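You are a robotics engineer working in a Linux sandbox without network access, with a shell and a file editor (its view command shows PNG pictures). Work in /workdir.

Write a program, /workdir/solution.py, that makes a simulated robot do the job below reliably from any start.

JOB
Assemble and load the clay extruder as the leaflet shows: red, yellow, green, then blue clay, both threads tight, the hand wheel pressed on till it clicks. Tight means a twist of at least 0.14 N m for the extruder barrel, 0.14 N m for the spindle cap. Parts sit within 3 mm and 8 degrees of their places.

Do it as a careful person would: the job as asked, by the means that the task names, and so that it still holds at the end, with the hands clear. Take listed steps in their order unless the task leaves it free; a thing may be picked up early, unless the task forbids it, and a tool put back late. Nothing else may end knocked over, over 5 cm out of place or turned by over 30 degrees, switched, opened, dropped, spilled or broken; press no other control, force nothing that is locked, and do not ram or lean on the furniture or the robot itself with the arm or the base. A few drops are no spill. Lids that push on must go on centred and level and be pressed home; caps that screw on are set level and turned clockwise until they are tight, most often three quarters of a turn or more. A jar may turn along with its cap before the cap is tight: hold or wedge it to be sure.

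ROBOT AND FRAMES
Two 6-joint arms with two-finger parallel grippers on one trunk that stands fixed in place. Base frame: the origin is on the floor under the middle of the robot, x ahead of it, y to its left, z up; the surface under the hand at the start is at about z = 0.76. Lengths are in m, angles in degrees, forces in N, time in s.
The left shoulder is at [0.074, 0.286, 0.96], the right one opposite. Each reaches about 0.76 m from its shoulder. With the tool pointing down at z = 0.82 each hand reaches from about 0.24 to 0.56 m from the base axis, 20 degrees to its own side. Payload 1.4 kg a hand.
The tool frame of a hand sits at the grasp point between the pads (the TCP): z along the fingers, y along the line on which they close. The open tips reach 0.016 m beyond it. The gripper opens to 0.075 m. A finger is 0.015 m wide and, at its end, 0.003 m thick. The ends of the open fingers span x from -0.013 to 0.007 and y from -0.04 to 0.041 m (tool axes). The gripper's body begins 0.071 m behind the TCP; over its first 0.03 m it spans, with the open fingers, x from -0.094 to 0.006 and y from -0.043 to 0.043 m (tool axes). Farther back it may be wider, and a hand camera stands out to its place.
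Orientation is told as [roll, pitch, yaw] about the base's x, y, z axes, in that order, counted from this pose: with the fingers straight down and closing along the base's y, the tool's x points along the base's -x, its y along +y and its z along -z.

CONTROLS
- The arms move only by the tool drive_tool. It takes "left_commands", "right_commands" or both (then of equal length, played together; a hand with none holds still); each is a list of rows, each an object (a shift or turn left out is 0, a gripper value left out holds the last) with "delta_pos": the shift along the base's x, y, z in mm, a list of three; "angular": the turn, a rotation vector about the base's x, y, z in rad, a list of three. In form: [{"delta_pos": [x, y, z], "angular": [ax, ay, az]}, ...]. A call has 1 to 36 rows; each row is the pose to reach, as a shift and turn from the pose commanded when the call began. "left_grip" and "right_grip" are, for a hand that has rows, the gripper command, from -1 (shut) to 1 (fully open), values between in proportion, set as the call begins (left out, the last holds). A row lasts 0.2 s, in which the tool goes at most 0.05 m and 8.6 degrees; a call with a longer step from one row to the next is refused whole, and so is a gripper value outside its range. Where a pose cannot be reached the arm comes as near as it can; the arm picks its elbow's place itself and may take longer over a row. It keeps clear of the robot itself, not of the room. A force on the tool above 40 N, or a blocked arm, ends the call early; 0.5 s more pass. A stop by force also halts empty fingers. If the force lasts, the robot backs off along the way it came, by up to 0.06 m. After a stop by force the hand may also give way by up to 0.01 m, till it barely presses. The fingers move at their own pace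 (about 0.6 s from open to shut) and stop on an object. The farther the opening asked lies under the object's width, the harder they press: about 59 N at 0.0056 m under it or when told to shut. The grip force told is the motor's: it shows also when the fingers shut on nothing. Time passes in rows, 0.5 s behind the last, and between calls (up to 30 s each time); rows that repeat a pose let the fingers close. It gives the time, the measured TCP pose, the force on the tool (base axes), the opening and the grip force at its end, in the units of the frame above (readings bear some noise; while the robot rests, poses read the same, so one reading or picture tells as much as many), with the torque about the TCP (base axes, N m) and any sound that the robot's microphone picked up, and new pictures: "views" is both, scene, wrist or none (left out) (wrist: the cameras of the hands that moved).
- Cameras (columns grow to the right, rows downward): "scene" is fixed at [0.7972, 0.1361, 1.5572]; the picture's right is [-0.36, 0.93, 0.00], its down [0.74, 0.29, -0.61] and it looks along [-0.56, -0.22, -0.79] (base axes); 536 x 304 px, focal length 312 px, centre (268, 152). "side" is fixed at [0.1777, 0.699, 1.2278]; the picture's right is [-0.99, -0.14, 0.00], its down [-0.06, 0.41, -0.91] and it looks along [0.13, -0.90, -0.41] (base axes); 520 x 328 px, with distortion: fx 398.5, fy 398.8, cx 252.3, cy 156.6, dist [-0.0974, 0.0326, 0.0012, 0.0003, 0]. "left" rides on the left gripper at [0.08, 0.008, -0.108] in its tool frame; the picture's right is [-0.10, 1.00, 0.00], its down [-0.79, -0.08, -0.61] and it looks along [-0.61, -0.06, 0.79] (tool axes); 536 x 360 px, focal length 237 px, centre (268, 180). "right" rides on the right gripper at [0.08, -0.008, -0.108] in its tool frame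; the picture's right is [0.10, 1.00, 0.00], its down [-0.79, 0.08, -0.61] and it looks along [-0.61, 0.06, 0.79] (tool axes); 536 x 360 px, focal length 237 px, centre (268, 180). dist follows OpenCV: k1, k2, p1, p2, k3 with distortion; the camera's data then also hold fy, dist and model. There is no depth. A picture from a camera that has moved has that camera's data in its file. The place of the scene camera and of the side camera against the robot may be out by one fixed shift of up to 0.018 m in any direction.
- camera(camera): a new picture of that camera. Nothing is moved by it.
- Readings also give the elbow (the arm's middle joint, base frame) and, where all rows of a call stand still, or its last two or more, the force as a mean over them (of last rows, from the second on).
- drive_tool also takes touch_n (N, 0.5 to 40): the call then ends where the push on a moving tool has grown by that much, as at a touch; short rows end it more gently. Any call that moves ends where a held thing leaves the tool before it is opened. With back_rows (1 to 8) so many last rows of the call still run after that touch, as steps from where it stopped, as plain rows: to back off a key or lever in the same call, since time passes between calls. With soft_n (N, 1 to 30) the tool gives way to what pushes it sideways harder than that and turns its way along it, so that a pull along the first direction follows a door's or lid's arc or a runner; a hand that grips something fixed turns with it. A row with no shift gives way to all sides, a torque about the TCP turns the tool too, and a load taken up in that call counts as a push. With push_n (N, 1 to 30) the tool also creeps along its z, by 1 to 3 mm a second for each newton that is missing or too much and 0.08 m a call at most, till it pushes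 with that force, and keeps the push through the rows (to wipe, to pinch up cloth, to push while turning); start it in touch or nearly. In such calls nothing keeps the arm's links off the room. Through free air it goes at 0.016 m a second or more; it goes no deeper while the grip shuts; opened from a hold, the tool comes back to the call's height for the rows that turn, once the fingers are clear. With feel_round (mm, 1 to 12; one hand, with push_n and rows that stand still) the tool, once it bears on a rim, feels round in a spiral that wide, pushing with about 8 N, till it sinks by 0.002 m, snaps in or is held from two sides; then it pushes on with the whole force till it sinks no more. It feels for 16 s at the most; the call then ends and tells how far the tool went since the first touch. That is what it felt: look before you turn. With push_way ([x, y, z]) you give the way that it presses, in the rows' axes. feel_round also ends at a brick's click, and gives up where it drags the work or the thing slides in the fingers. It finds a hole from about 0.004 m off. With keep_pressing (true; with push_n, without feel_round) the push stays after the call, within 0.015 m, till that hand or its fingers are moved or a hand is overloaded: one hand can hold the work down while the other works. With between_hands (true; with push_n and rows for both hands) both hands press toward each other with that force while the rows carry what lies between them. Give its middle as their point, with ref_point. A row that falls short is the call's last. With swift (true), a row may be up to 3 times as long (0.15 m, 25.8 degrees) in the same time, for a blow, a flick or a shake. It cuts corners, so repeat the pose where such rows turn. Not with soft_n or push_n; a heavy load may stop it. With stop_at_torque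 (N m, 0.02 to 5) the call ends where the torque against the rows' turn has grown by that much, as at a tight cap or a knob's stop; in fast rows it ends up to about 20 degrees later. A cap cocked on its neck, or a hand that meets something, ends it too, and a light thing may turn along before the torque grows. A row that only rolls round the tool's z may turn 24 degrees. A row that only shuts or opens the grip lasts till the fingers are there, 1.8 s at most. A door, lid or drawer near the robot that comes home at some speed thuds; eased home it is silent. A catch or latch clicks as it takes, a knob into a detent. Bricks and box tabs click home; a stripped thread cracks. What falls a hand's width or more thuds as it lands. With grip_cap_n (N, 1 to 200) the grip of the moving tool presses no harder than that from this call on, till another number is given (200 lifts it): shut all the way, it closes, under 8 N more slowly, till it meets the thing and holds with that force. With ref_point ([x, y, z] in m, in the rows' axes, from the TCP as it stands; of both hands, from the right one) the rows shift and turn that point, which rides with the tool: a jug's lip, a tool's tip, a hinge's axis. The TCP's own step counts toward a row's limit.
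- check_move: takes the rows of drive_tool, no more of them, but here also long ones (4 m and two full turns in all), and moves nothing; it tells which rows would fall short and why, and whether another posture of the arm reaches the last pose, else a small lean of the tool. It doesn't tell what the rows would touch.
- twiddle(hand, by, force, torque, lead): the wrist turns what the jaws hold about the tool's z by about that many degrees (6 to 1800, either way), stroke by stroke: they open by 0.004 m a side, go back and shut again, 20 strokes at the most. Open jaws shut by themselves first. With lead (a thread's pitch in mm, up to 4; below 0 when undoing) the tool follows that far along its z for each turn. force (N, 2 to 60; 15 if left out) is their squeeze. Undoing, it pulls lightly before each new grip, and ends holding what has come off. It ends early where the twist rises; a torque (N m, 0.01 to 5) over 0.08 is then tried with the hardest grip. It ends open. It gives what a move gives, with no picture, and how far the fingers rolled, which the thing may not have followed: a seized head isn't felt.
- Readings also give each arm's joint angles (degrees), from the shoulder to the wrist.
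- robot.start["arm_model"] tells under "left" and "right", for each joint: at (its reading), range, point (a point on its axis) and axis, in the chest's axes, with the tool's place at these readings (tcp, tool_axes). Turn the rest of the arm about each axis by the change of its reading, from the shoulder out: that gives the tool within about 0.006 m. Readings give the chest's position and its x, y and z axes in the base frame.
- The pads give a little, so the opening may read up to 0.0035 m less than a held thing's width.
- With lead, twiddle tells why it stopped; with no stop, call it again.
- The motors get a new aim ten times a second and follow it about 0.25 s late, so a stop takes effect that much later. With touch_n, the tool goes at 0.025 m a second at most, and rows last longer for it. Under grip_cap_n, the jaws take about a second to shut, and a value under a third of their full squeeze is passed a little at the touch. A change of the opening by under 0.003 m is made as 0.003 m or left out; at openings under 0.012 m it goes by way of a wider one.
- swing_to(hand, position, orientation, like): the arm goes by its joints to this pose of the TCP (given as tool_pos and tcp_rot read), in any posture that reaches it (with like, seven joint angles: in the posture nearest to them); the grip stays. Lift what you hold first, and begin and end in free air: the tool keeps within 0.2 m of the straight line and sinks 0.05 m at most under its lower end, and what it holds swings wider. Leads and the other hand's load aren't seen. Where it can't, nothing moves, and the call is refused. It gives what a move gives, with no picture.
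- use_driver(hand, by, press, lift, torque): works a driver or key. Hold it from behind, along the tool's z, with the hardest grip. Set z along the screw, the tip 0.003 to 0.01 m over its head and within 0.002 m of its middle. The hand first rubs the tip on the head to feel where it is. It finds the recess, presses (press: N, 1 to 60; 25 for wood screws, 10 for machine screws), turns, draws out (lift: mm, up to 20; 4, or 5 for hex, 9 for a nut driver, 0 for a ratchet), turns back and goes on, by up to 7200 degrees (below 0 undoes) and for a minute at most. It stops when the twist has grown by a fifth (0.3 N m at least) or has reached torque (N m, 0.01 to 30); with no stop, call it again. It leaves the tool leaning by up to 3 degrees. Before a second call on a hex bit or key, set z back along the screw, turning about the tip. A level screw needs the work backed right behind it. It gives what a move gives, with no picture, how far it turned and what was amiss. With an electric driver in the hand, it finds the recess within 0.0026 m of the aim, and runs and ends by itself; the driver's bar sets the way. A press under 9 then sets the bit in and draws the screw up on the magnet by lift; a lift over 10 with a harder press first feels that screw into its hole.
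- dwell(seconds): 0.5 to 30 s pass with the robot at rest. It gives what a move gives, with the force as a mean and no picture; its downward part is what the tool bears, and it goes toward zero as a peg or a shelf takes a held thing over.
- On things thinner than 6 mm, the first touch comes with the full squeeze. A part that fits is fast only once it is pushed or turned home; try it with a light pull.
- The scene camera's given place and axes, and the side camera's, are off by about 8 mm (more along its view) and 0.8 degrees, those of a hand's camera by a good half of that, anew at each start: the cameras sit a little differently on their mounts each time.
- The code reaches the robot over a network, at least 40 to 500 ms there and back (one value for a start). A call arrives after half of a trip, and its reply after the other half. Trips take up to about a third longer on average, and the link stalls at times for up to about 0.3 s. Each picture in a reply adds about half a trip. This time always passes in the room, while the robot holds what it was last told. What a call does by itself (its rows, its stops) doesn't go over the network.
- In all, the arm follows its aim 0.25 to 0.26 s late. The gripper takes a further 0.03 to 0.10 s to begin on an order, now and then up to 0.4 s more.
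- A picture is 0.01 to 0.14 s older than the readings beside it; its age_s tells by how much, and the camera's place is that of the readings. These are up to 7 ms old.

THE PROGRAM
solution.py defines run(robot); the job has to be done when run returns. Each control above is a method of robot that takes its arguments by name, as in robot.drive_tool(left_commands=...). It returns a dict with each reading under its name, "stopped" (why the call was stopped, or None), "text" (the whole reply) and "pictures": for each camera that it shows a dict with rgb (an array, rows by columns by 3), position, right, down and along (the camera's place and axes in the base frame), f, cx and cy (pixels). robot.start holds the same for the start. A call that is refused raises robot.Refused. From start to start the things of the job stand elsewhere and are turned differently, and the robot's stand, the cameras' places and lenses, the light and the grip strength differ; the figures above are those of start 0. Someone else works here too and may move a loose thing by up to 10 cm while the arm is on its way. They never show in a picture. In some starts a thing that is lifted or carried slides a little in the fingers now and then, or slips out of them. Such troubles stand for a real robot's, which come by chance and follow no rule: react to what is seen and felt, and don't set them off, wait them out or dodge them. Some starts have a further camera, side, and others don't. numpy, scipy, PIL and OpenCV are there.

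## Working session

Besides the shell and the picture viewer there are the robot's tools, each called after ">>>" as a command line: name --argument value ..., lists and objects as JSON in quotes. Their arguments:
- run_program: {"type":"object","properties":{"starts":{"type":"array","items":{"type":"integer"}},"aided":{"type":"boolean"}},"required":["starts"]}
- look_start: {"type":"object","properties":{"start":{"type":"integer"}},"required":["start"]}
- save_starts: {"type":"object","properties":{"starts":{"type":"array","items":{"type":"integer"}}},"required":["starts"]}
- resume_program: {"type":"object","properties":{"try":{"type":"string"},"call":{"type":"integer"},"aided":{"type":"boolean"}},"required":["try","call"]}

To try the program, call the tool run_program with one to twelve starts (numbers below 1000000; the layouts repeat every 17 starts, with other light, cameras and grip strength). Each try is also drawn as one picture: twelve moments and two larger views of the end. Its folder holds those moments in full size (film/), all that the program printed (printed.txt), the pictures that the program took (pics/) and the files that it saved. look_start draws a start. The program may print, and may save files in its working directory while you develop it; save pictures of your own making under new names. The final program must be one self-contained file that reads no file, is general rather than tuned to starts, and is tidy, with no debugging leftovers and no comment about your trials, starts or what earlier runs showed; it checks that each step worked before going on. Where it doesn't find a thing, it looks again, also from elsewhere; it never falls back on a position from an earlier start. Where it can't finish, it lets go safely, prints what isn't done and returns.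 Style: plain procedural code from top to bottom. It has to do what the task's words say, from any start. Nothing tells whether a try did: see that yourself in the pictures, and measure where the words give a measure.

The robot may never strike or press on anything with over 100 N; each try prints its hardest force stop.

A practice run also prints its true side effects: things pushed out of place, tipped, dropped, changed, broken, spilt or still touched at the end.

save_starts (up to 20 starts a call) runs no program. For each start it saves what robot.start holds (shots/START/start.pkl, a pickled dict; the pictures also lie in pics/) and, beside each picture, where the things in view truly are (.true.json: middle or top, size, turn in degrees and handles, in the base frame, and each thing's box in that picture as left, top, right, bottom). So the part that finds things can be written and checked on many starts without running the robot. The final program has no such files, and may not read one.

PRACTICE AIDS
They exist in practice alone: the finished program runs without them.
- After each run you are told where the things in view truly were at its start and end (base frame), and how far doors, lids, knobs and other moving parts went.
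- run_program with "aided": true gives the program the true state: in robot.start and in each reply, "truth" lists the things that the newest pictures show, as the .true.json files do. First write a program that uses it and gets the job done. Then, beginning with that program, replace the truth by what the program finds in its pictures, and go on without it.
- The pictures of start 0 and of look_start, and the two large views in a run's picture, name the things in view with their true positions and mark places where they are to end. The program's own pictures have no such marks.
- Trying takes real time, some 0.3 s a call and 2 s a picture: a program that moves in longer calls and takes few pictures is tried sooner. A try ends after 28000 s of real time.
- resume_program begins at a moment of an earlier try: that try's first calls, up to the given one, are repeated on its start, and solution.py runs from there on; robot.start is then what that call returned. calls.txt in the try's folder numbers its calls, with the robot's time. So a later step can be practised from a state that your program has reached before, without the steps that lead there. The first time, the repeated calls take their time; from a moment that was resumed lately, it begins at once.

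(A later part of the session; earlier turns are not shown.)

```bash
cd /workdir && cat src/a_base.py src/b_shapes.py
```

```text
"""Assemble and load the clay extruder with two soft arms and their hand cameras."""
from types import SimpleNamespace as Bag

import cv2
import numpy as np
from scipy.linalg import block_diag
from scipy.spatial import ConvexHull
from scipy.spatial.transform import Rotation

# ---------------------------------------------------------------- geometry

EX, EY, EZ = np.eye(3)
DEG = np.pi / 180
MM = 0.001


class Trouble(Exception):
    """A step did not work out."""


def norm(v):
    return np.linalg.norm(v, axis=-1)


def unit(v):
    return v / (np.linalg.norm(v, axis=-1, keepdims=True) + 1e-12)


def level(v):
    return v * np.array([1, 1, 0])


def heading(angle):
    return np.array([np.cos(angle), np.sin(angle), 0])


def bearing(v):
    return np.arctan2(v[..., 1], v[..., 0])


def wrapped(angle):
    return (angle + np.pi) % (2 * np.pi) - np.pi


def angle_between(a, b):
    return np.arccos(np.clip((unit(a) * unit(b)).sum(-1), -1, 1))


def turn(vector):
    return Rotation.from_rotvec(vector).as_matrix()


def turn_vector(matrix):
    return Rotation.from_matrix(matrix).as_rotvec()


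def least_turn(a, b):
    """The smallest rotation vector that takes direction a to direction b."""
    across = np.cross(a, b)
    return (unit(across) if norm(across) > 1e-9 else EX) * angle_between(a, b)


def pose(position=(0, 0, 0), rotation=np.eye(3)):
    matrix = np.tile(np.eye(4), np.broadcast_shapes(np.shape(position)[:-1], rotation.shape[:-2]) + (1, 1))
    matrix[..., :3, :3], matrix[..., :3, 3] = rotation, position
    return matrix


def along_axis(position, axis):
    return pose(position, turn(least_turn(EZ, axis)))


def inverse(matrix):
    return pose(-matrix[:3, :3].T @ matrix[:3, 3], matrix[:3, :3].T)


def apply(matrix, points):
    return np.asarray(points) @ matrix[:3, :3].T + matrix[:3, 3]


def shifted(matrix, shift):
    return pose(matrix[..., :3, 3] + shift, matrix[..., :3, :3])


def twisted(matrix, twist):
    """The pose shifted by twist[:3] and turned about its own origin by twist[3:]."""
    return pose(matrix[:3, 3] + twist[..., :3], turn(twist[..., 3:]) @ matrix[:3, :3])


def twist_between(a, b):
    return np.r_[b[:3, 3] - a[:3, 3], turn_vector(b[:3, :3] @ a[:3, :3].T)]


def swung(matrix, pivot, vector):
    """The pose turned about a point."""
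    rotation = turn(vector)
    return pose(pivot - rotation @ pivot, rotation) @ matrix


def carried_twist(axes, lever):
    """How a twist, told in these axes, shifts and turns the point at the end of the lever."""
    return np.block([[axes, np.cross(axes.T, lever).T], [np.zeros((3, 3)), axes]])


def hull(points):
    """A convex solid as the planes round it."""
    return np.unique(ConvexHull(points).equations.round(6), axis=0)


def box(x, y, z):
    return hull([(a * MM, b * MM, c * MM) for a in x for b in y for c in z])


def drum(radius, bottom, top):
    return hull([(heading(a) * radius + EZ * z) * MM for a in np.arange(16) * np.pi / 8 for z in (bottom, top)])


def distance_to(solids, points):
    return np.min([(points @ planes[:, :3].T + planes[:, 3]).max(-1) for planes in solids], 0)


def free_share(solids, eye, points, margin):
    """How much of the way from the eye to each point lies before the solids, grown by the margin."""
    shares = np.ones(len(points))
    for planes in solids:
        slope = (points - eye) @ planes[:, :3].T + 1e-12
        crossing = (margin - planes[:, 3] - planes[:, :3] @ eye) / slope
        entry = np.where(slope < 0, crossing, 0).max(1)
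        shares = np.where(entry < np.minimum(np.where(slope > 0, crossing, 1).min(1), shares), entry, shares)
    return shares


# ---------------------------------------------------------------- arms

HANDS = ("left", "right")
SIDE = {"left": 1, "right": -1}
DOWN = np.diag([-1.0, 1.0, -1.0])
LINKS = np.array([[0, 0, 0], [0.02, 0, 0], [0, 0, 0.264], [0.245, 0, 0.06], [0, 0, -0.074], [0, 0, 0]])
TOOL = pose((-0.044, 0, -0.1663), DOWN)
LINK_POSES = [pose(link) for link in LINKS] + [TOOL]
JOINT_AXES = (2, 1, 1, 1, 0, 2)
Q_LOW = np.array([-110, -80, -54, -173, -86, -116]) * DEG
Q_HIGH = np.array([110, 110, 83, -3, 86, 116]) * DEG
Q_SPARE = np.array([3, 3, 10, 5, 3, 3]) * DEG


def tool_rotation(yaw, lean):
    """Fingers that close level and lean from straight down toward the heading yaw."""
    return turn(np.multiply.outer(yaw, EZ)) @ turn(np.multiply.outer(lean, -EY)) @ DOWN


def read_pose(reading, hand):
    rotation = Rotation.from_euler("xyz", reading[hand + "_tcp_rot"], degrees=True).as_matrix()
    return pose(reading[hand + "_tool_pos"], rotation @ DOWN)


def camera_pose(picture):
    u, _, v = np.linalg.svd(np.array([picture["right"], picture["down"], picture["along"]]).T)
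    return pose(picture["position"], u @ v)


def frames(arm, q, true=True):
    """Poses of the six joints and the tool, truly or as read, for one set of joint angles or many."""
    q = np.asarray(q) + (arm.flaws[-6:] if true else 0)
    chain, matrix = [], pose(arm.base)
    for j, link in enumerate(arm.links if true else LINK_POSES):
        matrix = matrix @ link
        if j < 6:
            a, b = (JOINT_AXES[j] + 1) % 3, (JOINT_AXES[j] + 2) % 3
            joint = np.tile(np.eye(4), q.shape[:-1] + (1, 1))
            joint[..., a, a] = joint[..., b, b] = np.cos(q[..., j])
            joint[..., b, a] = np.sin(q[..., j])
            joint[..., a, b] = -joint[..., b, a]
            matrix = matrix @ joint
        chain.append(matrix)
    return chain


def tool_pose(arm, q=None):
    return frames(arm, arm.q if q is None else q)[6]


def jacobian(arm, point, q=None):
    """Shift of a point on the hand, and the hand's turn, for each joint's turn."""
    return np.array([np.r_[np.cross(frame[:3, axis], point - frame[:3, 3]), frame[:3, axis]]
                     for frame, axis in zip(frames(arm, arm.q if q is None else q), JOINT_AXES)]).T


def ideal_joints(arm, target):
    """Joint angles of the flawless arm for tool poses; beyond its reach the elbow is straight."""
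    wrist = target @ inverse(TOOL)
    m, w = wrist[..., :3, :3], wrist[..., :3, 3] - arm.base
    swing = bearing(w)
    c, s = np.cos(swing)[..., None], np.sin(swing)[..., None]
    ahead, aside = c * m[..., 0, :] + s * m[..., 1, :], c * m[..., 1, :] - s * m[..., 0, :]
    pitch = np.arctan2(ahead[..., 2], m[..., 2, 2])
    x = norm(w[..., :2]) - LINKS[1, 0] - LINKS[4, 2] * np.sin(pitch)
    z = w[..., 2] - LINKS[4, 2] * np.cos(pitch)
    upper, fore = LINKS[2, 2], norm(LINKS[3])
    bend = np.arccos(np.clip((x * x + z * z - upper ** 2 - fore ** 2) / (2 * upper * fore), -1, 1))
    shoulder = np.arctan2(x, z) - np.arctan2(fore * np.sin(bend), upper + fore * np.cos(bend))
    elbow = bend - np.arctan2(LINKS[3, 0], LINKS[3, 2])
    return np.stack([swing, shoulder, elbow, pitch - shoulder - elbow,
                     -np.arcsin(np.clip(aside[..., 2], -1, 1)), np.arctan2(aside[..., 0], aside[..., 1])], -1)


def slack(q):
    """How far the joints are from their nearest limit."""
    return np.minimum(q - Q_LOW, Q_HIGH - q).min(-1)


def joints_for(arm, target):
    """Joint readings that bring the true tool to each target, and their slack (below 0: out of reach)."""
    q = ideal_joints(arm, target)
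    for _ in range(5):
        q = ideal_joints(arm, target @ np.linalg.inv(tool_pose(arm, q)) @ frames(arm, q, False)[6])
    return q, np.where(norm((tool_pose(arm, q) - target)[..., :3, 3]) < MM, slack(q), -1)
# ---------------------------------------------------------------- shapes

BOARD_TOP, TABLE_TOP = 0.769, 0.760
BOARD_HALF, MAT_HALF = (0.150, 0.300), (0.1456, 0.296)
STAND_ON_BOARD = np.array([0.05, 0, 0])
BRIDGE_TOP, BOSS_TOP = 0.046, 0.060


def turned_shape(outlines, drums, rims, paint, dark, heart=0):
    """A round part, in mm about its middle: outlines of (radius, height, 1 for a mark), opaque drums,
    the rims on which it can rest, and the height at which it shows its colour."""
    outlines = [np.array([(point + (0,))[:3] for point in outline]) * [MM, MM, 1] for outline in outlines]
    corners = np.vstack(outlines)
    heights = np.linspace(corners[:, 1].min(), corners[:, 1].max(), 2 + int(np.ptp(corners[:, 1]) / 0.012))
    heights = (heights[1:] + heights[:-1]) / 2
    radii = [max([r for r, bottom, top in drums if bottom - 5 < z / MM < top + 5], default=14) for z in heights]
    return Bag(outlines=outlines, solids=[drum(*d) for d in drums], glass=[], half=-min(d[1] for d in drums) * MM,
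               balls=np.c_[heights[:, None] * EZ, np.array(radii) * MM], rims=np.array(rims) * MM, heart=heart * MM, paint=np.array(paint), dark=np.array(dark))


def plug_shape(radius, half, outlines, paint, dark):
    return turned_shape(outlines, [(radius, 1.1 - half, half - 1.1), (radius - 1.1, -half, half)], [(radius, -half), (radius, half)],
 paint + [(r, -z) for r, z in paint], dark + [(r, -z) for r, z in dark])


PELLET = plug_shape(9.3, 8.9, [[(0, -8.9), (8.1, -8.9), (9.3, -7.7), (9.3, 7.7), (8.1, 8.9), (0, 8.9)]], [(2, 8.9), (6, 8.9), (9.3, 3)], [(30, 0)])
DIE = plug_shape(10.6, 5.5, [[(3, -5.4), (3.3, -5.4, 1), (10.5, -5.2, 1), (10.5, 5.2, 1), (3.3, 5.4, 1), (3, 5.4)]], [(7, 5.5)], [(0.8, 5.5)])
PISTON = plug_shape(9.6, 7, [[(0, -6.7), (9.4, -6.7, 1), (9.4, 6.7, 1), (0, 6.7)], [(9.8, -2), (9.8, -1.4, 1), (9.8, 1.4, 1), (9.8, 2)]], [(2, 7), (6, 7), (9.6, 4.3)], [(9.8, 0)])
BARREL = turned_shape([[(19, -54), (21.4, -54, 1), (22, -53.4), (22, -39.9, 1), (19, -39.9)],
                       [(13, 33.8), (14.1, 33.8, 1), (14.1, 41, 1), (13, 41)],
                       [(14, -30), (14, 33)], [(13.8, 47), (13.8, 53.5), (11, 53.5)]], [(22, -54, -39.9), (14.1, 33.8, 41)],
                      [(22, -54), (22, -40)] + [(14, z) for z in range(-26, 55, 16)], [(22, -50), (22, -44), (14.1, 37.4)], [(22, -61), (22, -31)], -47)
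CAP = turned_shape([[(14.4, -30), (14.4, -35.8, 1), (18.8, -35.8), (19.8, -34.8, 1), (19.7, -19.3), (18.6, -18.1), (4.5, -18.2),
                     (4.5, 23.8), (3.8, 23.8), (3.8, 35), (3, 35.8), (0, 35.8)]], [(19.8, -34.7, -19.3), (18.8, -35.8, -18.2), (4.4, -18, 36)],
                   [(19.8, -35.8), (19.8, -18.5), (4.5, 0), (4.5, 12), (4.5, 24), (3.8, 35.8)], [(19.8, -31), (19.8, -23), (17, -35.8), (12, -18.2)], [(30, -27)], -27)
WHEEL = turned_shape([[(0, -13), (12, -13), (12.5, -12.5), (12.5, 0), (20, 0), (21.5, 1.8), (21.5, 10.5), (19.8, 12.2), (0, 12.2)]],
                     [(12.5, -13, 0), (21.5, 1.8, 10.5), (19.8, 0, 12.2)], [(12.5, -13), (21.5, 1), (21.5, 12.2)], [(7, 12.2), (16, 12.2), (21.5, 6), (12.5, -7), (7, -13)], [(30, 6)], 6)
BARREL.glass = [drum(19, -40, -30), drum(14, -30, 54)]
STAND = Bag(glass=[], solids=[box((-50, 50), (-60, 60), (0, 11.5)), box((-24.5, 24.5), (-45.6, 45.6), (0, 46)), drum(15, 46, 60)])
BOSS_SIDE = np.array([(15, 47, 0), (15, 53, 0), (15, 59, 0)]) * MM
MAT = Bag(solids=[])

FINGER_EDGES = np.array([[(6.2, 2.8, 13.9), (6.2, 7.4, -12.1)], [(6.5, 8.3, -15.1), (6.4, 22.0, -47.5)],
                         [(-5.2, -0.3, 14.5), (-44.5, 1.8, -29.2)], [(5.6, 1.0, 15.0), (5.7, 2.0, 15.1)]]) * MM
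FINGER_PIECES = np.array([[(x, y, z) for xs, ys, z in cuts for x in xs for y in ys] for cuts in (
    [((6, -4.5), (0, 2.5), 15.3), ((6.3, -30), (0.5, 7.6), -13)],
    [((6.3, -30), (0.5, 7.6), -13), ((6.5, -80), (3.5, 30), -66)])]) * MM
FINGER = [hull(piece) for piece in FINGER_PIECES]
PALM = [box((-94, 7), (-46, 46), (-110, -62)), box((-80, -8), (-36, 36), (-200, -110))]
FINGER_BALLS = np.array([[2.5, 1.5, 13, 3], [-2, 1.5, 12.5, 3.5], [1, 2, 4, 5], [-9, 2, 3, 5], [-1, 3, -10, 7],
                         [-19, 3, -11, 7], [-4, 6, -28, 10], [-31, 5, -29, 10], [-8, 13, -50, 14], [-48, 12, -52, 15],
                         [-8, 14, -68, 15], [-72, 12, -70, 16]]) * MM
PALM_BALLS = np.array([[x, y, -90, 24] for x in (-16, -44, -72) for y in (-24, 24)]
                      + [[x, y, -77, 10] for x in (0, -88) for y in (-37, 0, 37)]
                      + [[-44, 0, -125, 38], [-44, 0, -170, 46], [83, 0, -112, 20], [52, 0, -125, 10],
                         [22, 0, -130, 12]]) * MM


def line_edge(a, b, count):
    """Rows of (point, direction) along a straight edge."""
    a, b = np.array(a, float), np.array(b, float)
    return np.c_[np.linspace(a, b, count + 2)[1:-1], np.tile(unit(b - a), (count, 1))]


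def square_edge(x, y, z, count):
    corners = [(-x, -y, z), (-x, y, z), (x, y, z), (x, -y, z), (-x, -y, z)]
    return np.vstack([line_edge(a, b, count) for a, b in zip(corners, corners[1:])])


def ring_edge(radius, z):
    angles = np.linspace(0, 2 * np.pi, 8 + int(radius * 2600), endpoint=False)
    c, s = np.cos(angles), np.sin(angles)
    return np.c_[radius * c, radius * s, z + 0 * c, -s, c, 0 * c]


def facing(eye, edges):
    """Which edges of a level outline round the z axis lie on the eye's side."""
    outward = np.cross(edges[:, 3:], EZ)
    return (outward * edges[:, :3]).sum(1) * (outward * (eye - edges[:, :3])).sum(1) > 0


def stand_edges(eye):
    foot, plate = square_edge(0.0492, 0.0592, 0.0006, 24), square_edge(0.0493, 0.0594, 0.0109, 24)
    rim = ring_edge(0.0147, 0.0595)
    return np.vstack([foot[facing(eye, foot)], plate[~facing(eye, plate)], square_edge(0.0241, 0.045, 0.0457, 20),
                      rim[~facing(eye, rim)], ring_edge(0.0113, 0.0595), turned_edges(BOSS_SIDE, eye)])


def turned_edges(outline, eye):
    """The silhouette of an outline turned about the z axis, and the marks on it that face the eye."""
    points, edges = outline[:, :2], [np.zeros((0, 6))]
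    normals = np.diff(points, axis=0)[:, ::-1] * [1, -1]
    for (radius, z), mark, before, after in zip(points[1:], outline[1:, 2], normals, normals[1:]):
        ring = ring_edge(radius, z)
        sight = np.c_[ring[:, :2] @ eye[:2] / radius - radius, eye[2] - ring[:, 2]]
        if mark:
            edges.append(ring[(sight @ before > 0) | (sight @ after > 0)])
        elif before[0] * after[1] > before[1] * after[0]:
            edges.append(ring[(sight @ before > 0) != (sight @ after > 0)])
    for (radius, bottom), (other, top) in zip(points, points[1:]):
        if abs(radius - other) < 1e-4 and top - bottom > 3.5 * MM and norm(eye[:2]) > radius:
            for side in (-1, 1):
                foot = radius * heading(bearing(eye) + side * np.arccos(radius / norm(eye[:2])))
                edges.append(line_edge(foot + EZ * bottom, foot + EZ * top, int(((top - bottom) / MM) ** 0.75)))
    return np.vstack(edges)


def finger_edges(opening):
    edges = np.vstack([line_edge(a + EY * opening / 2, b + EY * opening / 2, count)
                       for (a, b), count in zip(FINGER_EDGES, (14, 16, 18, 3))])
    return np.vstack([edges, edges * [1, -1, 1, 1, -1, 1]])


def hand_solids(opening):
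    finger = [planes - np.outer(planes[:, 1] * opening / 2, [0, 0, 0, 1]) for planes in FINGER]
    return finger + [planes * [1, -1, 1, 1] for planes in finger] + PALM


def placed(matrix, edges):
    return np.c_[apply(matrix, edges[:, :3]), edges[:, 3:] @ matrix[:3, :3].T]


# ---------------------------------------------------------------- what is known, and how well

JOINT_PLAY = np.array([0.2, 0.2, 0.2, 0.25, 0.2, 0.2]) * DEG


def new_slots(job, spreads):
    """Room in the one covariance that ties together the arms' flaws and the places of all things."""
    job.cov = block_diag(job.cov, np.diag(np.square(spreads)))
    return slice(len(job.cov) - len(spreads), len(job.cov))


def new_thing(job, name, shape, matrix, parent=None, spreads=np.zeros(6)):
    thing = Bag(name=name, shape=shape, pose=matrix, parent=parent, slots=new_slots(job, spreads), state="lost")
    job.things.append(thing)
    return thing


def new_arm(job, start, hand):
    """An arm's flaws are a small twist in each joint and in the tool, and each joint's passing play."""
    points = np.array(start["arm_model"][hand]["point"]) + start["chest position"]
    spreads = np.tile([1.5 * MM] * 3 + [0.5 * DEG] * 3, (8, 1))
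    spreads[0] = [10 * MM] * 3 + [1.2 * DEG] * 3
    spreads[range(6), 3 + np.array(JOINT_AXES)] = np.array([1.5, 1.5, 2, 3, 3, 3]) * DEG
    spreads[7] = JOINT_PLAY
    arm = Bag(name=hand, shape=None, base=np.r_[points[0, :2], points[1, 2]], flaws=np.zeros(48), links=LINK_POSES,
              slots=new_slots(job, spreads.ravel()), held=None, adrift=False, opening=start[hand + "_gripper_width"],
              mount=inverse(read_pose(start, hand)) @ camera_pose(start["pictures"][hand]),
              drag=FRICTION.copy(), sag=np.zeros(6), kick=1.25 * FRICTION)
    arm.camera = new_thing(job, hand + " camera", None, arm.mount, arm, [4 * MM] * 3 + [0.4 * DEG] * 3)
    arm.q = arm.aim = ideal_joints(arm, read_pose(start, hand))
    return arm


def is_arm(thing):
    return thing.name in HANDS


def world_pose(thing):
    if thing is None:
        return np.eye(4)
    return tool_pose(thing) if is_arm(thing) else world_pose(thing.parent) @ thing.pose


def place_of(thing):
    return world_pose(thing)[:3, 3]


def axis_of(thing):
    return world_pose(thing)[:3, 2]


def sensitivity(job, thing, point):
    """How a point on the thing shifts and turns with each of the unknowns."""
    rows = np.zeros((6, len(job.cov)))
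    if thing is not None and is_arm(thing):
        chain = frames(thing, thing.q)
        before = [a[:3, :3] @ link[:3, :3] for a, link in zip([np.eye(4)] + chain, thing.links)]
        rows[:, thing.slots] = np.hstack([carried_twist(axes, point - frame[:3, 3]) for axes, frame in zip(before, chain)]
                                         + [jacobian(thing, point)])
    elif thing is not None:
        rows = sensitivity(job, thing.parent, point)
        rows[:, thing.slots] = carried_twist(world_pose(thing.parent)[:3, :3], point - place_of(thing))
    return rows


def correct(job, change):
    for thing in job.things:
        thing.pose = twisted(thing.pose, change[thing.slots])
    for arm in job.arms:
        arm.flaws = arm.flaws + change[arm.slots]
        arm.links = [link @ twisted(np.eye(4), twist) for link, twist in zip(LINK_POSES, arm.flaws.reshape(8, 6))]
    left, right = (arm.base + arm.flaws[:3] for arm in job.arms)
    job.trunk = pose(level(sum(arm.flaws[:3] for arm in job.arms)) / 2, turn(least_turn(EY, level(left - right))))


def doubt(job, thing, shift, tilt=0.0, axes=np.eye(3), pivot=None):
    """Allow that the thing has shifted, and turned about the pivot, by about so much along these axes of the room."""
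    back = world_pose(thing.parent)[:3, :3].T
    lever = np.zeros(3) if pivot is None else back @ (place_of(thing) - pivot)
    root = carried_twist(back @ axes, lever) * np.r_[np.broadcast_to(shift, 3), np.broadcast_to(tilt, 3)]
    job.cov[thing.slots, thing.slots] += root @ root.T


def put(job, thing, state, parent, matrix, shift, tilt, axes=np.eye(3)):
    """Start afresh from this pose of the thing in the room."""
    thing.state, thing.parent, thing.pose = state, parent, inverse(world_pose(parent)) @ matrix
    job.cov[thing.slots] = job.cov[:, thing.slots] = 0
    doubt(job, thing, shift, tilt, axes)


def note_joints(job, arm, q, least=0.0):
    """Take over new joint readings; the farther the arm has moved, the less is known of its play."""
    keep = np.exp(-(norm(q - arm.q) + least) / (15 * DEG))
    play = slice(arm.slots.stop - 6, arm.slots.stop)
    arm.q, arm.flaws = q, np.r_[arm.flaws[:-6], keep * arm.flaws[-6:]]
    job.cov[play] *= keep
    job.cov[:, play] *= keep
    job.cov[play, play] += np.diag(JOINT_PLAY ** 2) * (1 - keep ** 2)


def other_arm(job, arm):
    return job.arms[1 if arm is job.arms[0] else 0]


def among(thing, others):
    return any(thing is other for other in others)


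def present(job, skip=()):
    """The things with a body whose places are known."""
    return [thing for thing in job.things if thing.state != "lost" and thing.shape.solids and not among(thing, skip)]
```

```bash
cd /workdir && cat src/c_move.py src/e_look.py
```

```text
# ---------------------------------------------------------------- keeping clear

SHELF = [box((-150, 163), (-480, 480), (788, 867))]
BOARD = [box((-150, 150), (-300, 300), (-20, 0))]
RACK_BALLS = np.array([[-44, -45, -110, 48], [-44, 45, -110, 48]]) * MM
BODY_BALLS = len(PALM_BALLS) + 5


def hand_balls(openings, held=None):
    """Balls (x, y, z, radius) in the tool frame that cover the palm, the fingers at each opening and what they hold."""
    finger = np.vstack([FINGER_BALLS + [0, opening / 2, 0, 0] for opening in np.atleast_1d(openings)])
    balls = [PALM_BALLS, finger, finger * [1, -1, 1, 1]]
    if held is not None:
        balls.append(np.c_[apply(held.pose, held.shape.balls[:, :3]), held.shape.balls[:, 3]])
    return np.vstack(balls)


def arm_balls(arm, q, balls=None, true=True):
    """Centres and radii of the balls round the forearm and the hand, for many sets of joint angles."""
    balls = hand_balls(arm.opening, arm.held) if balls is None else balls
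    chain = frames(arm, np.atleast_2d(q), true)
    hand = balls[:, :3] @ chain[6][:, :3, :3].transpose(0, 2, 1) + chain[6][:, None, :3, 3]
    elbow, wrist = chain[2][:, None, :3, 3], chain[3][:, None, :3, 3]
    forearm = elbow + (wrist - elbow) * np.linspace(0, 1, 5)[:, None]
    return np.concatenate([forearm, hand], 1), np.r_[np.full(5, 0.05), balls[:, 3]]


def height_over_floor(job, points):
    return np.minimum(distance_to(BOARD, apply(inverse(job.board.pose), points)), points[..., 2] - TABLE_TOP)


def distance_to_thing(thing, points):
    local = apply(inverse(world_pose(thing)), points)
    gaps = norm(local) - 0.09
    close = gaps < 0.08
    gaps[close] = distance_to(thing.shape.solids + thing.shape.glass, local[close])
    return gaps


def gap_between(many, one):
    """The least gap between each of many sets of balls and one other set."""
    squares = (many[0] ** 2).sum(-1)[..., None] + (one[0][0] ** 2).sum(-1) - 2 * many[0] @ one[0][0].T
    return (np.sqrt(np.maximum(squares, 0)) - many[1][:, None] - one[1]).min((1, 2))


def clearance(job, arm, q, balls=None, near=(), skip=(), floor=0.0):
    """The arm's least gap to all else. Its fingers and load may touch what is near, and nothing minds what is skipped."""
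    centres, radii = arm_balls(arm, q, balls)
    on_board = apply(inverse(job.board.pose), centres)
    leaflet = (0.165 - on_board[..., 0]) * 0.85 + on_board[..., 2] * 0.53 + np.maximum(abs(on_board[..., 1]) - 0.33, 0)
    gaps = np.minimum(distance_to(SHELF, apply(inverse(job.trunk), centres)), leaflet)
    for thing in [job.board] + present(job, (arm.held, *skip)):
        gap = height_over_floor(job, centres) - floor if thing is job.board else distance_to_thing(thing, centres)
        if among(thing, near):
            gap[:, BODY_BALLS:] = 1
        gaps = np.minimum(gaps, gap)
    gaps, other = (gaps - radii).min(1), other_arm(job, arm)
    if not among(other, skip):
        gaps = np.minimum(gaps, gap_between((centres, radii), arm_balls(other, other.q)) - 0.02)
        gaps = np.minimum(gaps, gap_between(arm_balls(arm, q, RACK_BALLS), arm_balls(other, other.q, RACK_BALLS)))
    return gaps


def joint_line(a, b, step=2 * DEG):
    return np.linspace(a, b, 2 + int(abs(b - a).max() / step))


def tool_line(arm, target):
    """Joint readings along a straight move of the true tool from where it is."""
    twist = twist_between(tool_pose(arm), target)
    shares = np.linspace(0, 1, 2 + int(max(norm(twist[:3]) / 0.008, norm(twist[3:]) / (4 * DEG))))
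    path, room = joints_for(arm, twisted(tool_pose(arm), shares[:, None] * twist))
    if room[-1] < -DEG or room.min() < -4 * DEG:
        raise Trouble("out of the %s arm's reach" % arm.name)
    return path


def find_way(job, arm, goal, balls):
    """Stops of a clear way through joint space: straight if it can be, else over one or two others."""
    room = 0.025

    def gaps(q):
        return clearance(job, arm, q, balls, floor=0.025)

    def clear(a, b):
        path = joint_line(a, b, 3 * DEG)
        places = tool_pose(arm, path)[:, :3, 3]
        need = np.min([gap + 0.25 * norm(places - end) for gap, end in ends], 0).clip(max=room)
        return np.all(gaps(path) >= need)

    def cost(*stops):
        return sum(norm((b - a) * [3, 3, 2, 1.2, 1, 0.7]) for a, b in zip(stops, stops[1:]))

    ends = [(gaps(q)[0] - 2 * MM, tool_pose(arm, q)[:3, 3]) for q in (arm.q, goal)]
    if clear(arm.q, goal):
        return [goal]
    mix, spread = job.random.random((600, 1)), job.random.uniform(3, 35, (600, 1)) * DEG
    stops = arm.q + (goal - arm.q) * mix + job.random.normal(size=(600, 6)) * spread
    stops = stops[slack(stops) > 5 * DEG]
    firsts, lasts = [], []
    for stop in sorted(stops[gaps(stops) > room], key=lambda q: cost(arm.q, q, goal)):
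        out, home = clear(arm.q, stop), clear(stop, goal)
        if out and home:
            return [stop, goal]
        firsts += [stop] * int(out)
        lasts += [stop] * int(home)
    for a, b in sorted(((a, b) for a in firsts[:20] for b in lasts[:20]), key=lambda s: cost(arm.q, *s, goal)):
        if clear(a, b):
            return [a, b, goal]
    return None


# ---------------------------------------------------------------- moving

FRICTION = np.array([0.4, 1.8, 1.2, 1.35, 1.05, 1.05]) * DEG
STIFFNESS = np.array([80, 80, 80, 10, 10, 10])
JOINT_PACE = np.array([0.3, 0.3, 0.35, 0.24, 0.24, 0.24])
SHOULDER = np.eye(6)[1]
OPEN = 0.075


def take_reading(job, reading):
    job.reading = reading
    job.clicked |= any(sound in str(reading.get("heard")) for sound in ("snap", "click"))
    for arm in job.arms:
        note_joints(job, arm, ideal_joints(arm, read_pose(reading, arm.name)))
        arm.opening = reading[arm.name + "_gripper_width"]
    return reading


def lost_load(arm):
    return arm.held is not None and arm.opening < arm.held.width - 6 * MM


def drive(job, arm, aims, opening=None, may_stop=False, **options):
    """Send the motors through these joint aims, a row each, or more rows where a step is too long."""
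    joints = [arm.aim]
    for aim in np.clip(aims, Q_LOW - Q_SPARE, Q_HIGH + Q_SPARE):
        for count in range(1, 40):
            steps = np.linspace(joints[-1], aim, count + 1)
            tools = frames(arm, steps, False)[6]
            turns = turn_vector(tools[1:, :3, :3] @ tools[:-1, :3, :3].transpose(0, 2, 1))
            if norm(np.diff(tools[:, :3, 3], axis=0)).max() < 0.048 and norm(turns).max() < 8.3 * DEG:
                break
        joints += list(steps[1:])
    if opening is not None:
        options[arm.name + "_grip"] = float(np.clip(2 * opening / OPEN - 1, -1, 1))
    tools = frames(arm, np.array(joints), False)[6]
    for first in range(0, len(tools) - 1, 36):
        twists = [twist_between(tools[first], tool) for tool in tools[first + 1:first + 37]]
        rows = [{"delta_pos": (twist[:3] / MM).tolist(), "angular": twist[3:].tolist()} for twist in twists]
        reading = take_reading(job, job.robot.drive_tool(**{arm.name + "_commands": rows}, **options))
        stop = reading["stopped"] or next((reading[key] for key in reading if "out of reach" in key), None)
        arm.aim, arm.adrift = (arm.q + arm.sag, True) if stop else (joints[first + len(rows)], arm.adrift)
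        if lost_load(arm):
            raise Trouble("the %s slipped out of the fingers" % arm.held.name)
        if stop and not may_stop:
            raise Trouble("the %s arm was stopped: %s" % (arm.name, stop))
    return reading


def reset_aim(job, arm):
    """After a stop the commanded pose is not known exactly; a swing on the spot sets it anew."""
    arm.aim = np.clip(arm.q + arm.sag, Q_LOW, Q_HIGH)
    tool = frames(arm, arm.aim, False)[6]
    angles = Rotation.from_matrix(tool[:3, :3] @ DOWN).as_euler("xyz", degrees=True)
    take_reading(job, job.robot.swing_to(hand=arm.name, position=tool[:3, 3].tolist(), orientation=angles.tolist(),
                                         like=list(job.reading[arm.name + "_joint angles"])))
    arm.adrift = False


def paced(arm, path, speed):
    """The path cut into rows of about speed (m a row) that start and end gently."""
    tools = tool_pose(arm, path)
    turns = turn_vector(tools[1:, :3, :3] @ tools[:-1, :3, :3].transpose(0, 2, 1))
    steps = np.maximum(norm(np.diff(tools[:, :3, 3], axis=0)), 0.3 * norm(turns))
    marks = np.r_[0, np.cumsum(np.maximum(steps, (abs(np.diff(path, axis=0)) * JOINT_PACE).max(1)) + 1e-9)]
    shares = np.ones(int(np.ceil(marks[-1] / speed + 0.7)))
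    shares[[0, -1]] = 0.6, 0.35
    wanted = np.r_[0, np.cumsum(shares)] / shares.sum() * marks[-1]
    return np.array([np.interp(wanted, marks, column) for column in path.T]).T


def last_directions(rows):
    """For each row, the way in which each joint has last been turning."""
    ways = [np.zeros(6)]
    for step in np.diff(rows, axis=0):
        ways.append(np.where(abs(step) > 0.03 * DEG, np.sign(step), ways[-1]))
    return np.array(ways[1:])


def follow(job, arm, path, speed, free=True, **options):
    """Follow a path, leading each joint by its friction, and rest at its end. Free moves teach friction and sag."""
    rows = paced(arm, np.vstack([arm.q, path[1:]]), speed)
    ways = last_directions(rows)
    aims = rows[1:] + arm.sag + ways * arm.drag
    reading = drive(job, arm, [*aims, aims[-1], aims[-1], rows[-1] + arm.sag], **options)
    if free:
        miss = np.clip(rows[-1] - arm.q, -1.5 * DEG, 1.5 * DEG) * (abs(rows[-1] - rows[0]) > DEG)
        arm.sag = arm.sag + 0.5 * miss
        arm.drag = np.clip(arm.drag + 0.2 * ways[-1] * miss, 0.5 * FRICTION, 1.8 * FRICTION)
    return reading


def bearing_down(arm, q, point, force):
    """How far the aims must lie past these joint angles to press down at this point of the hand."""
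    torques = -force * jacobian(arm, apply(tool_pose(arm, q), point), q)[2]
    return torques / STIFFNESS


def rest_joints(arm):
    return np.array([22 * SIDE[arm.name], -4, 14, -20, 0, 0]) * DEG


def back_off(job, arm, balls=None):
    """Draw the hand away from what is near it, by the straight way that grazes least."""
    def room(q):
        return clearance(job, arm, q, balls, floor=0.02)

    if room(arm.q)[0] > 0.016:
        return
    back = -tool_pose(arm)[:3, 2]
    ways = unit(np.vstack([EZ, back, level(back), EZ + back, EZ + back + job.random.normal(size=(20, 3))]))
    motion = jacobian(arm, place_of(arm)) * np.array([1, 1, 1, 0.1, 0.1, 0.1])[:, None]
    steps = ways @ np.linalg.pinv(np.vstack([motion, 0.02 * np.eye(6)]))[:, :3].T
    lengths = np.arange(0, 0.15, 0.008)
    paths = arm.q + lengths[:, None] * np.vstack([steps, -SHOULDER / norm(motion[:3, 1])])[:, None]
    paths = np.clip(paths, np.minimum(Q_LOW, arm.q), np.maximum(Q_HIGH, arm.q))
    gaps = clearance(job, arm, paths.reshape(-1, 6)).reshape(len(paths), -1)
    grazing = np.cumsum(np.maximum(np.minimum(0.012 + 0.1 * lengths, 0.02) - gaps, 0) ** 2, 1)
    merits = np.minimum(room(paths.reshape(-1, 6)).reshape(gaps.shape), 0.03) - 0.03 * lengths
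    merits -= 40 * (grazing - grazing.min(0))
    way, end = np.unravel_index(merits.argmax(), merits.shape)
    note("back off", arm.name, way, lengths[end] / MM, gaps[way, :end + 1].min() / MM, gaps[way, end] / MM)
    if end:
        follow(job, arm, paths[way, :end + 1], 0.02, free=False)


def travel(job, arm, goal, opening=None, may_ask=True):
    """Go to these joint angles round whatever is in the way; the other arm makes room if it has to."""
    other = other_arm(job, arm)
    balls = hand_balls(arm.opening if opening is None else np.linspace(arm.opening, opening, 3), arm.held)
    back_off(job, arm, balls)
    crowded = clearance(job, arm, goal)[0] < min(0.02, clearance(job, arm, goal, skip=[other])[0] - MM)
    stops = None if crowded else find_way(job, arm, goal, balls)
    if stops is None and may_ask:
        park(job, other, False)
        stops = find_way(job, arm, goal, balls)
    if stops is None:
        raise Trouble("no clear way for the %s arm" % arm.name)
    if arm.adrift:
        reset_aim(job, arm)
    path = np.vstack([joint_line(a, b) for a, b in zip([arm.q] + stops, stops)])
    options = {} if opening is None else dict(opening=opening, grip_cap_n=200)
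    follow(job, arm, path, 0.04 if arm.held is None else 0.035, **options)
    if norm(place_of(arm) - tool_pose(arm, goal)[:3, 3]) > 0.035:
        arm.adrift = True
        raise Trouble("the %s arm did not get where it was sent" % arm.name)


def park(job, arm, may_ask=True):
    if abs(arm.q - rest_joints(arm)).max() > 8 * DEG:
        travel(job, arm, rest_joints(arm), may_ask=may_ask)


def slide(job, arm, target, speed=0.012, **options):
    """Move the true tool straight to the target."""
    return follow(job, arm, tool_line(arm, target), speed, **options)


def set_grip(job, arm, opening, force=200, rows=1):
    """Open or shut the fingers while the joints rest."""
    return drive(job, arm, [arm.q + arm.sag] * rows, opening, grip_cap_n=force)


def nudge(job, arm, point, shift, way=EZ):
    """Shift a point on the hand a little, across the given way, by a short pulse of the lightest joints that serve."""
    across = (np.eye(3) - np.outer(way, EZ) / way[2])[:2]
    motion = jacobian(arm, point)[:3]
    outward = unit(level(point - arm.base))[:2] @ across @ motion
    joints = [0, 3 if abs(outward[3]) > 0.1 else 2, 4]
    rows = np.vstack([across @ motion[:, joints], 0.08 * motion[2:, joints], np.diag([0.2, 0.015, 0.015])])
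    steps = np.zeros(6)
    steps[joints] = np.linalg.lstsq(rows, np.r_[across @ shift, np.zeros(4)], rcond=None)[0]
    steps = np.clip(steps, -1.2 * DEG, 1.2 * DEG) * (abs(steps) > 0.06 * DEG)
    before, centre = arm.q, arm.q + arm.sag
    drive(job, arm, [centre + np.sign(steps) * arm.kick + 2.2 * steps, centre + steps])
    short = np.sign(steps) * (steps - (arm.q - before))
    arm.kick = np.clip(arm.kick + np.clip(1.2 * short, -0.5 * DEG, 0.5 * DEG), 0.5 * FRICTION, 3 * FRICTION)
# ---------------------------------------------------------------- looking

WIDE = (5, 5, 4, 3, 2.5)
SEEN, SURE = 0.45, 0.68


def scenery(job):
    """The things that stay put and so show where a camera is."""
    return [job.board, job.stand] + [part for part in (job.barrel, job.cap) if part.state == "fitted"]


def look(job, arm, parts=(), view=None, least=SEEN):
    """Fit the scenery and these parts to a new picture. The view tells which things showed where they should."""
    view = take_view(job, arm) if view is None else view
    things = scenery(job) + [part for part in parts if not among(part, scenery(job))]
    view.support, view.count = {}, {}
    for _ in range(2):
        start = new_fit(job, view, things)
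        fit = refine(job, view, start, FAR)
        if min(m.support for m in fit.matches if len(m.points) > 15 or m is fit.matches[-1]) < 0.65:
            fit = search(job, view, start, WIDE)
        for thing, match in zip(things, fit.matches):
            view.support[thing.name], view.count[thing.name] = match.support, len(match.points)
        kept = [thing for thing, m in zip(things, fit.matches) if m.support > least or len(m.points) < 8]
        if len(kept) in (0, len(things)):
            break
        things = kept
    view.good = fit.support > least
    if view.good:
        accept(job, view, fit)
    return view


def shows(view, thing):
    return bool(view.good and view.support[thing.name] > SEEN)


def misses(view, thing):
    return view.count[thing.name] > 20 and not shows(view, thing)


def shows_stand(job, view):
    return any(shows(view, thing) for thing in scenery(job)[1:])


def viewpoints(job, arm, point, near, far, count=1500):
    """Clear postures in which the arm's camera has the point in its picture."""
    spread = job.random.uniform
    rotations = tool_rotation(bearing(point - arm.base) + spread(-85, 85, count) * DEG, spread(-35, 85, count) * DEG)
    sights = unit(np.c_[spread(-0.4, 0.4, count), spread(-0.55, 0.05, count), np.ones(count)])
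    in_tool = apply(arm.camera.pose, sights * spread(near, far, (count, 1)))
    q, room = joints_for(arm, pose(point - (rotations @ in_tool[..., None])[..., 0], rotations))
    q = q[room > 5 * DEG]
    return q[clearance(job, arm, q, floor=0.025) > 0.025] if len(q) else q


def in_sight(job, arm, q, points, skip=()):
    """Which of the points the arm's camera would see from this posture."""
    now, arm.q = arm.q, q
    camera = world_pose(arm.camera)
    covered = hidden(job, camera[:3, 3], points, skip, 3 * MM)
    arm.q = now
    local = apply(inverse(camera), points)
    return ~covered & (abs(local[:, :2]) < local[:, 2:] * [1.0, 0.68]).all(1)


def go_and_face(job, arm, points, near, far, merit, skip=()):
    """Bring the camera to where it sees the points and merit(eyes) is high, unless it is well placed already."""
    options = viewpoints(job, arm, points[0], near, far)
    if len(options) < 8 and other_arm(job, arm).held is None:
        park(job, other_arm(job, arm))
        options = viewpoints(job, arm, points[0], near, far)
    stay = clearance(job, arm, arm.q)[0] > 0.015
    options = np.vstack([arm.q, options])
    merits = merit((tool_pose(arm, options) @ arm.camera.pose)[:, :3, 3]) - 0.04 * norm(options - arm.q)
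    merits[0] += 0.15 if stay else -9
    best = np.argsort(-merits)[:40]
    chosen = max(best, key=lambda i: merits[i] + 2 * in_sight(job, arm, options[i], points, skip).mean())
    if chosen:
        travel(job, arm, options[chosen])


def ring_of_points(centre, radius):
    return centre + radius * np.array([heading(angle) for angle in np.arange(6) * np.pi / 3])


def watch_from_side(job, holder, point, anew):
    """Bring the other hand's camera to look at the point across the holder's line of sight; anew: from another place."""
    sight, last = unit(point - place_of(holder.camera)), place_of(other_arm(job, holder).camera)

    def merit(eyes):
        return (norm(np.cross(unit(eyes - point), sight)) - 3 * norm(eyes - point) - abs(unit(eyes - point)[:, 2] - 0.35)
                + 5 * anew * np.minimum(norm(eyes - last), 0.08))

    points = np.vstack([point, ring_of_points(point + EZ * 0.01, 0.01), ring_of_points(place_of(job.stand) + EZ * 0.046, 0.035)])
    go_and_face(job, other_arm(job, holder), points, 0.13, 0.27, merit, job.parts + [job.stand])
```

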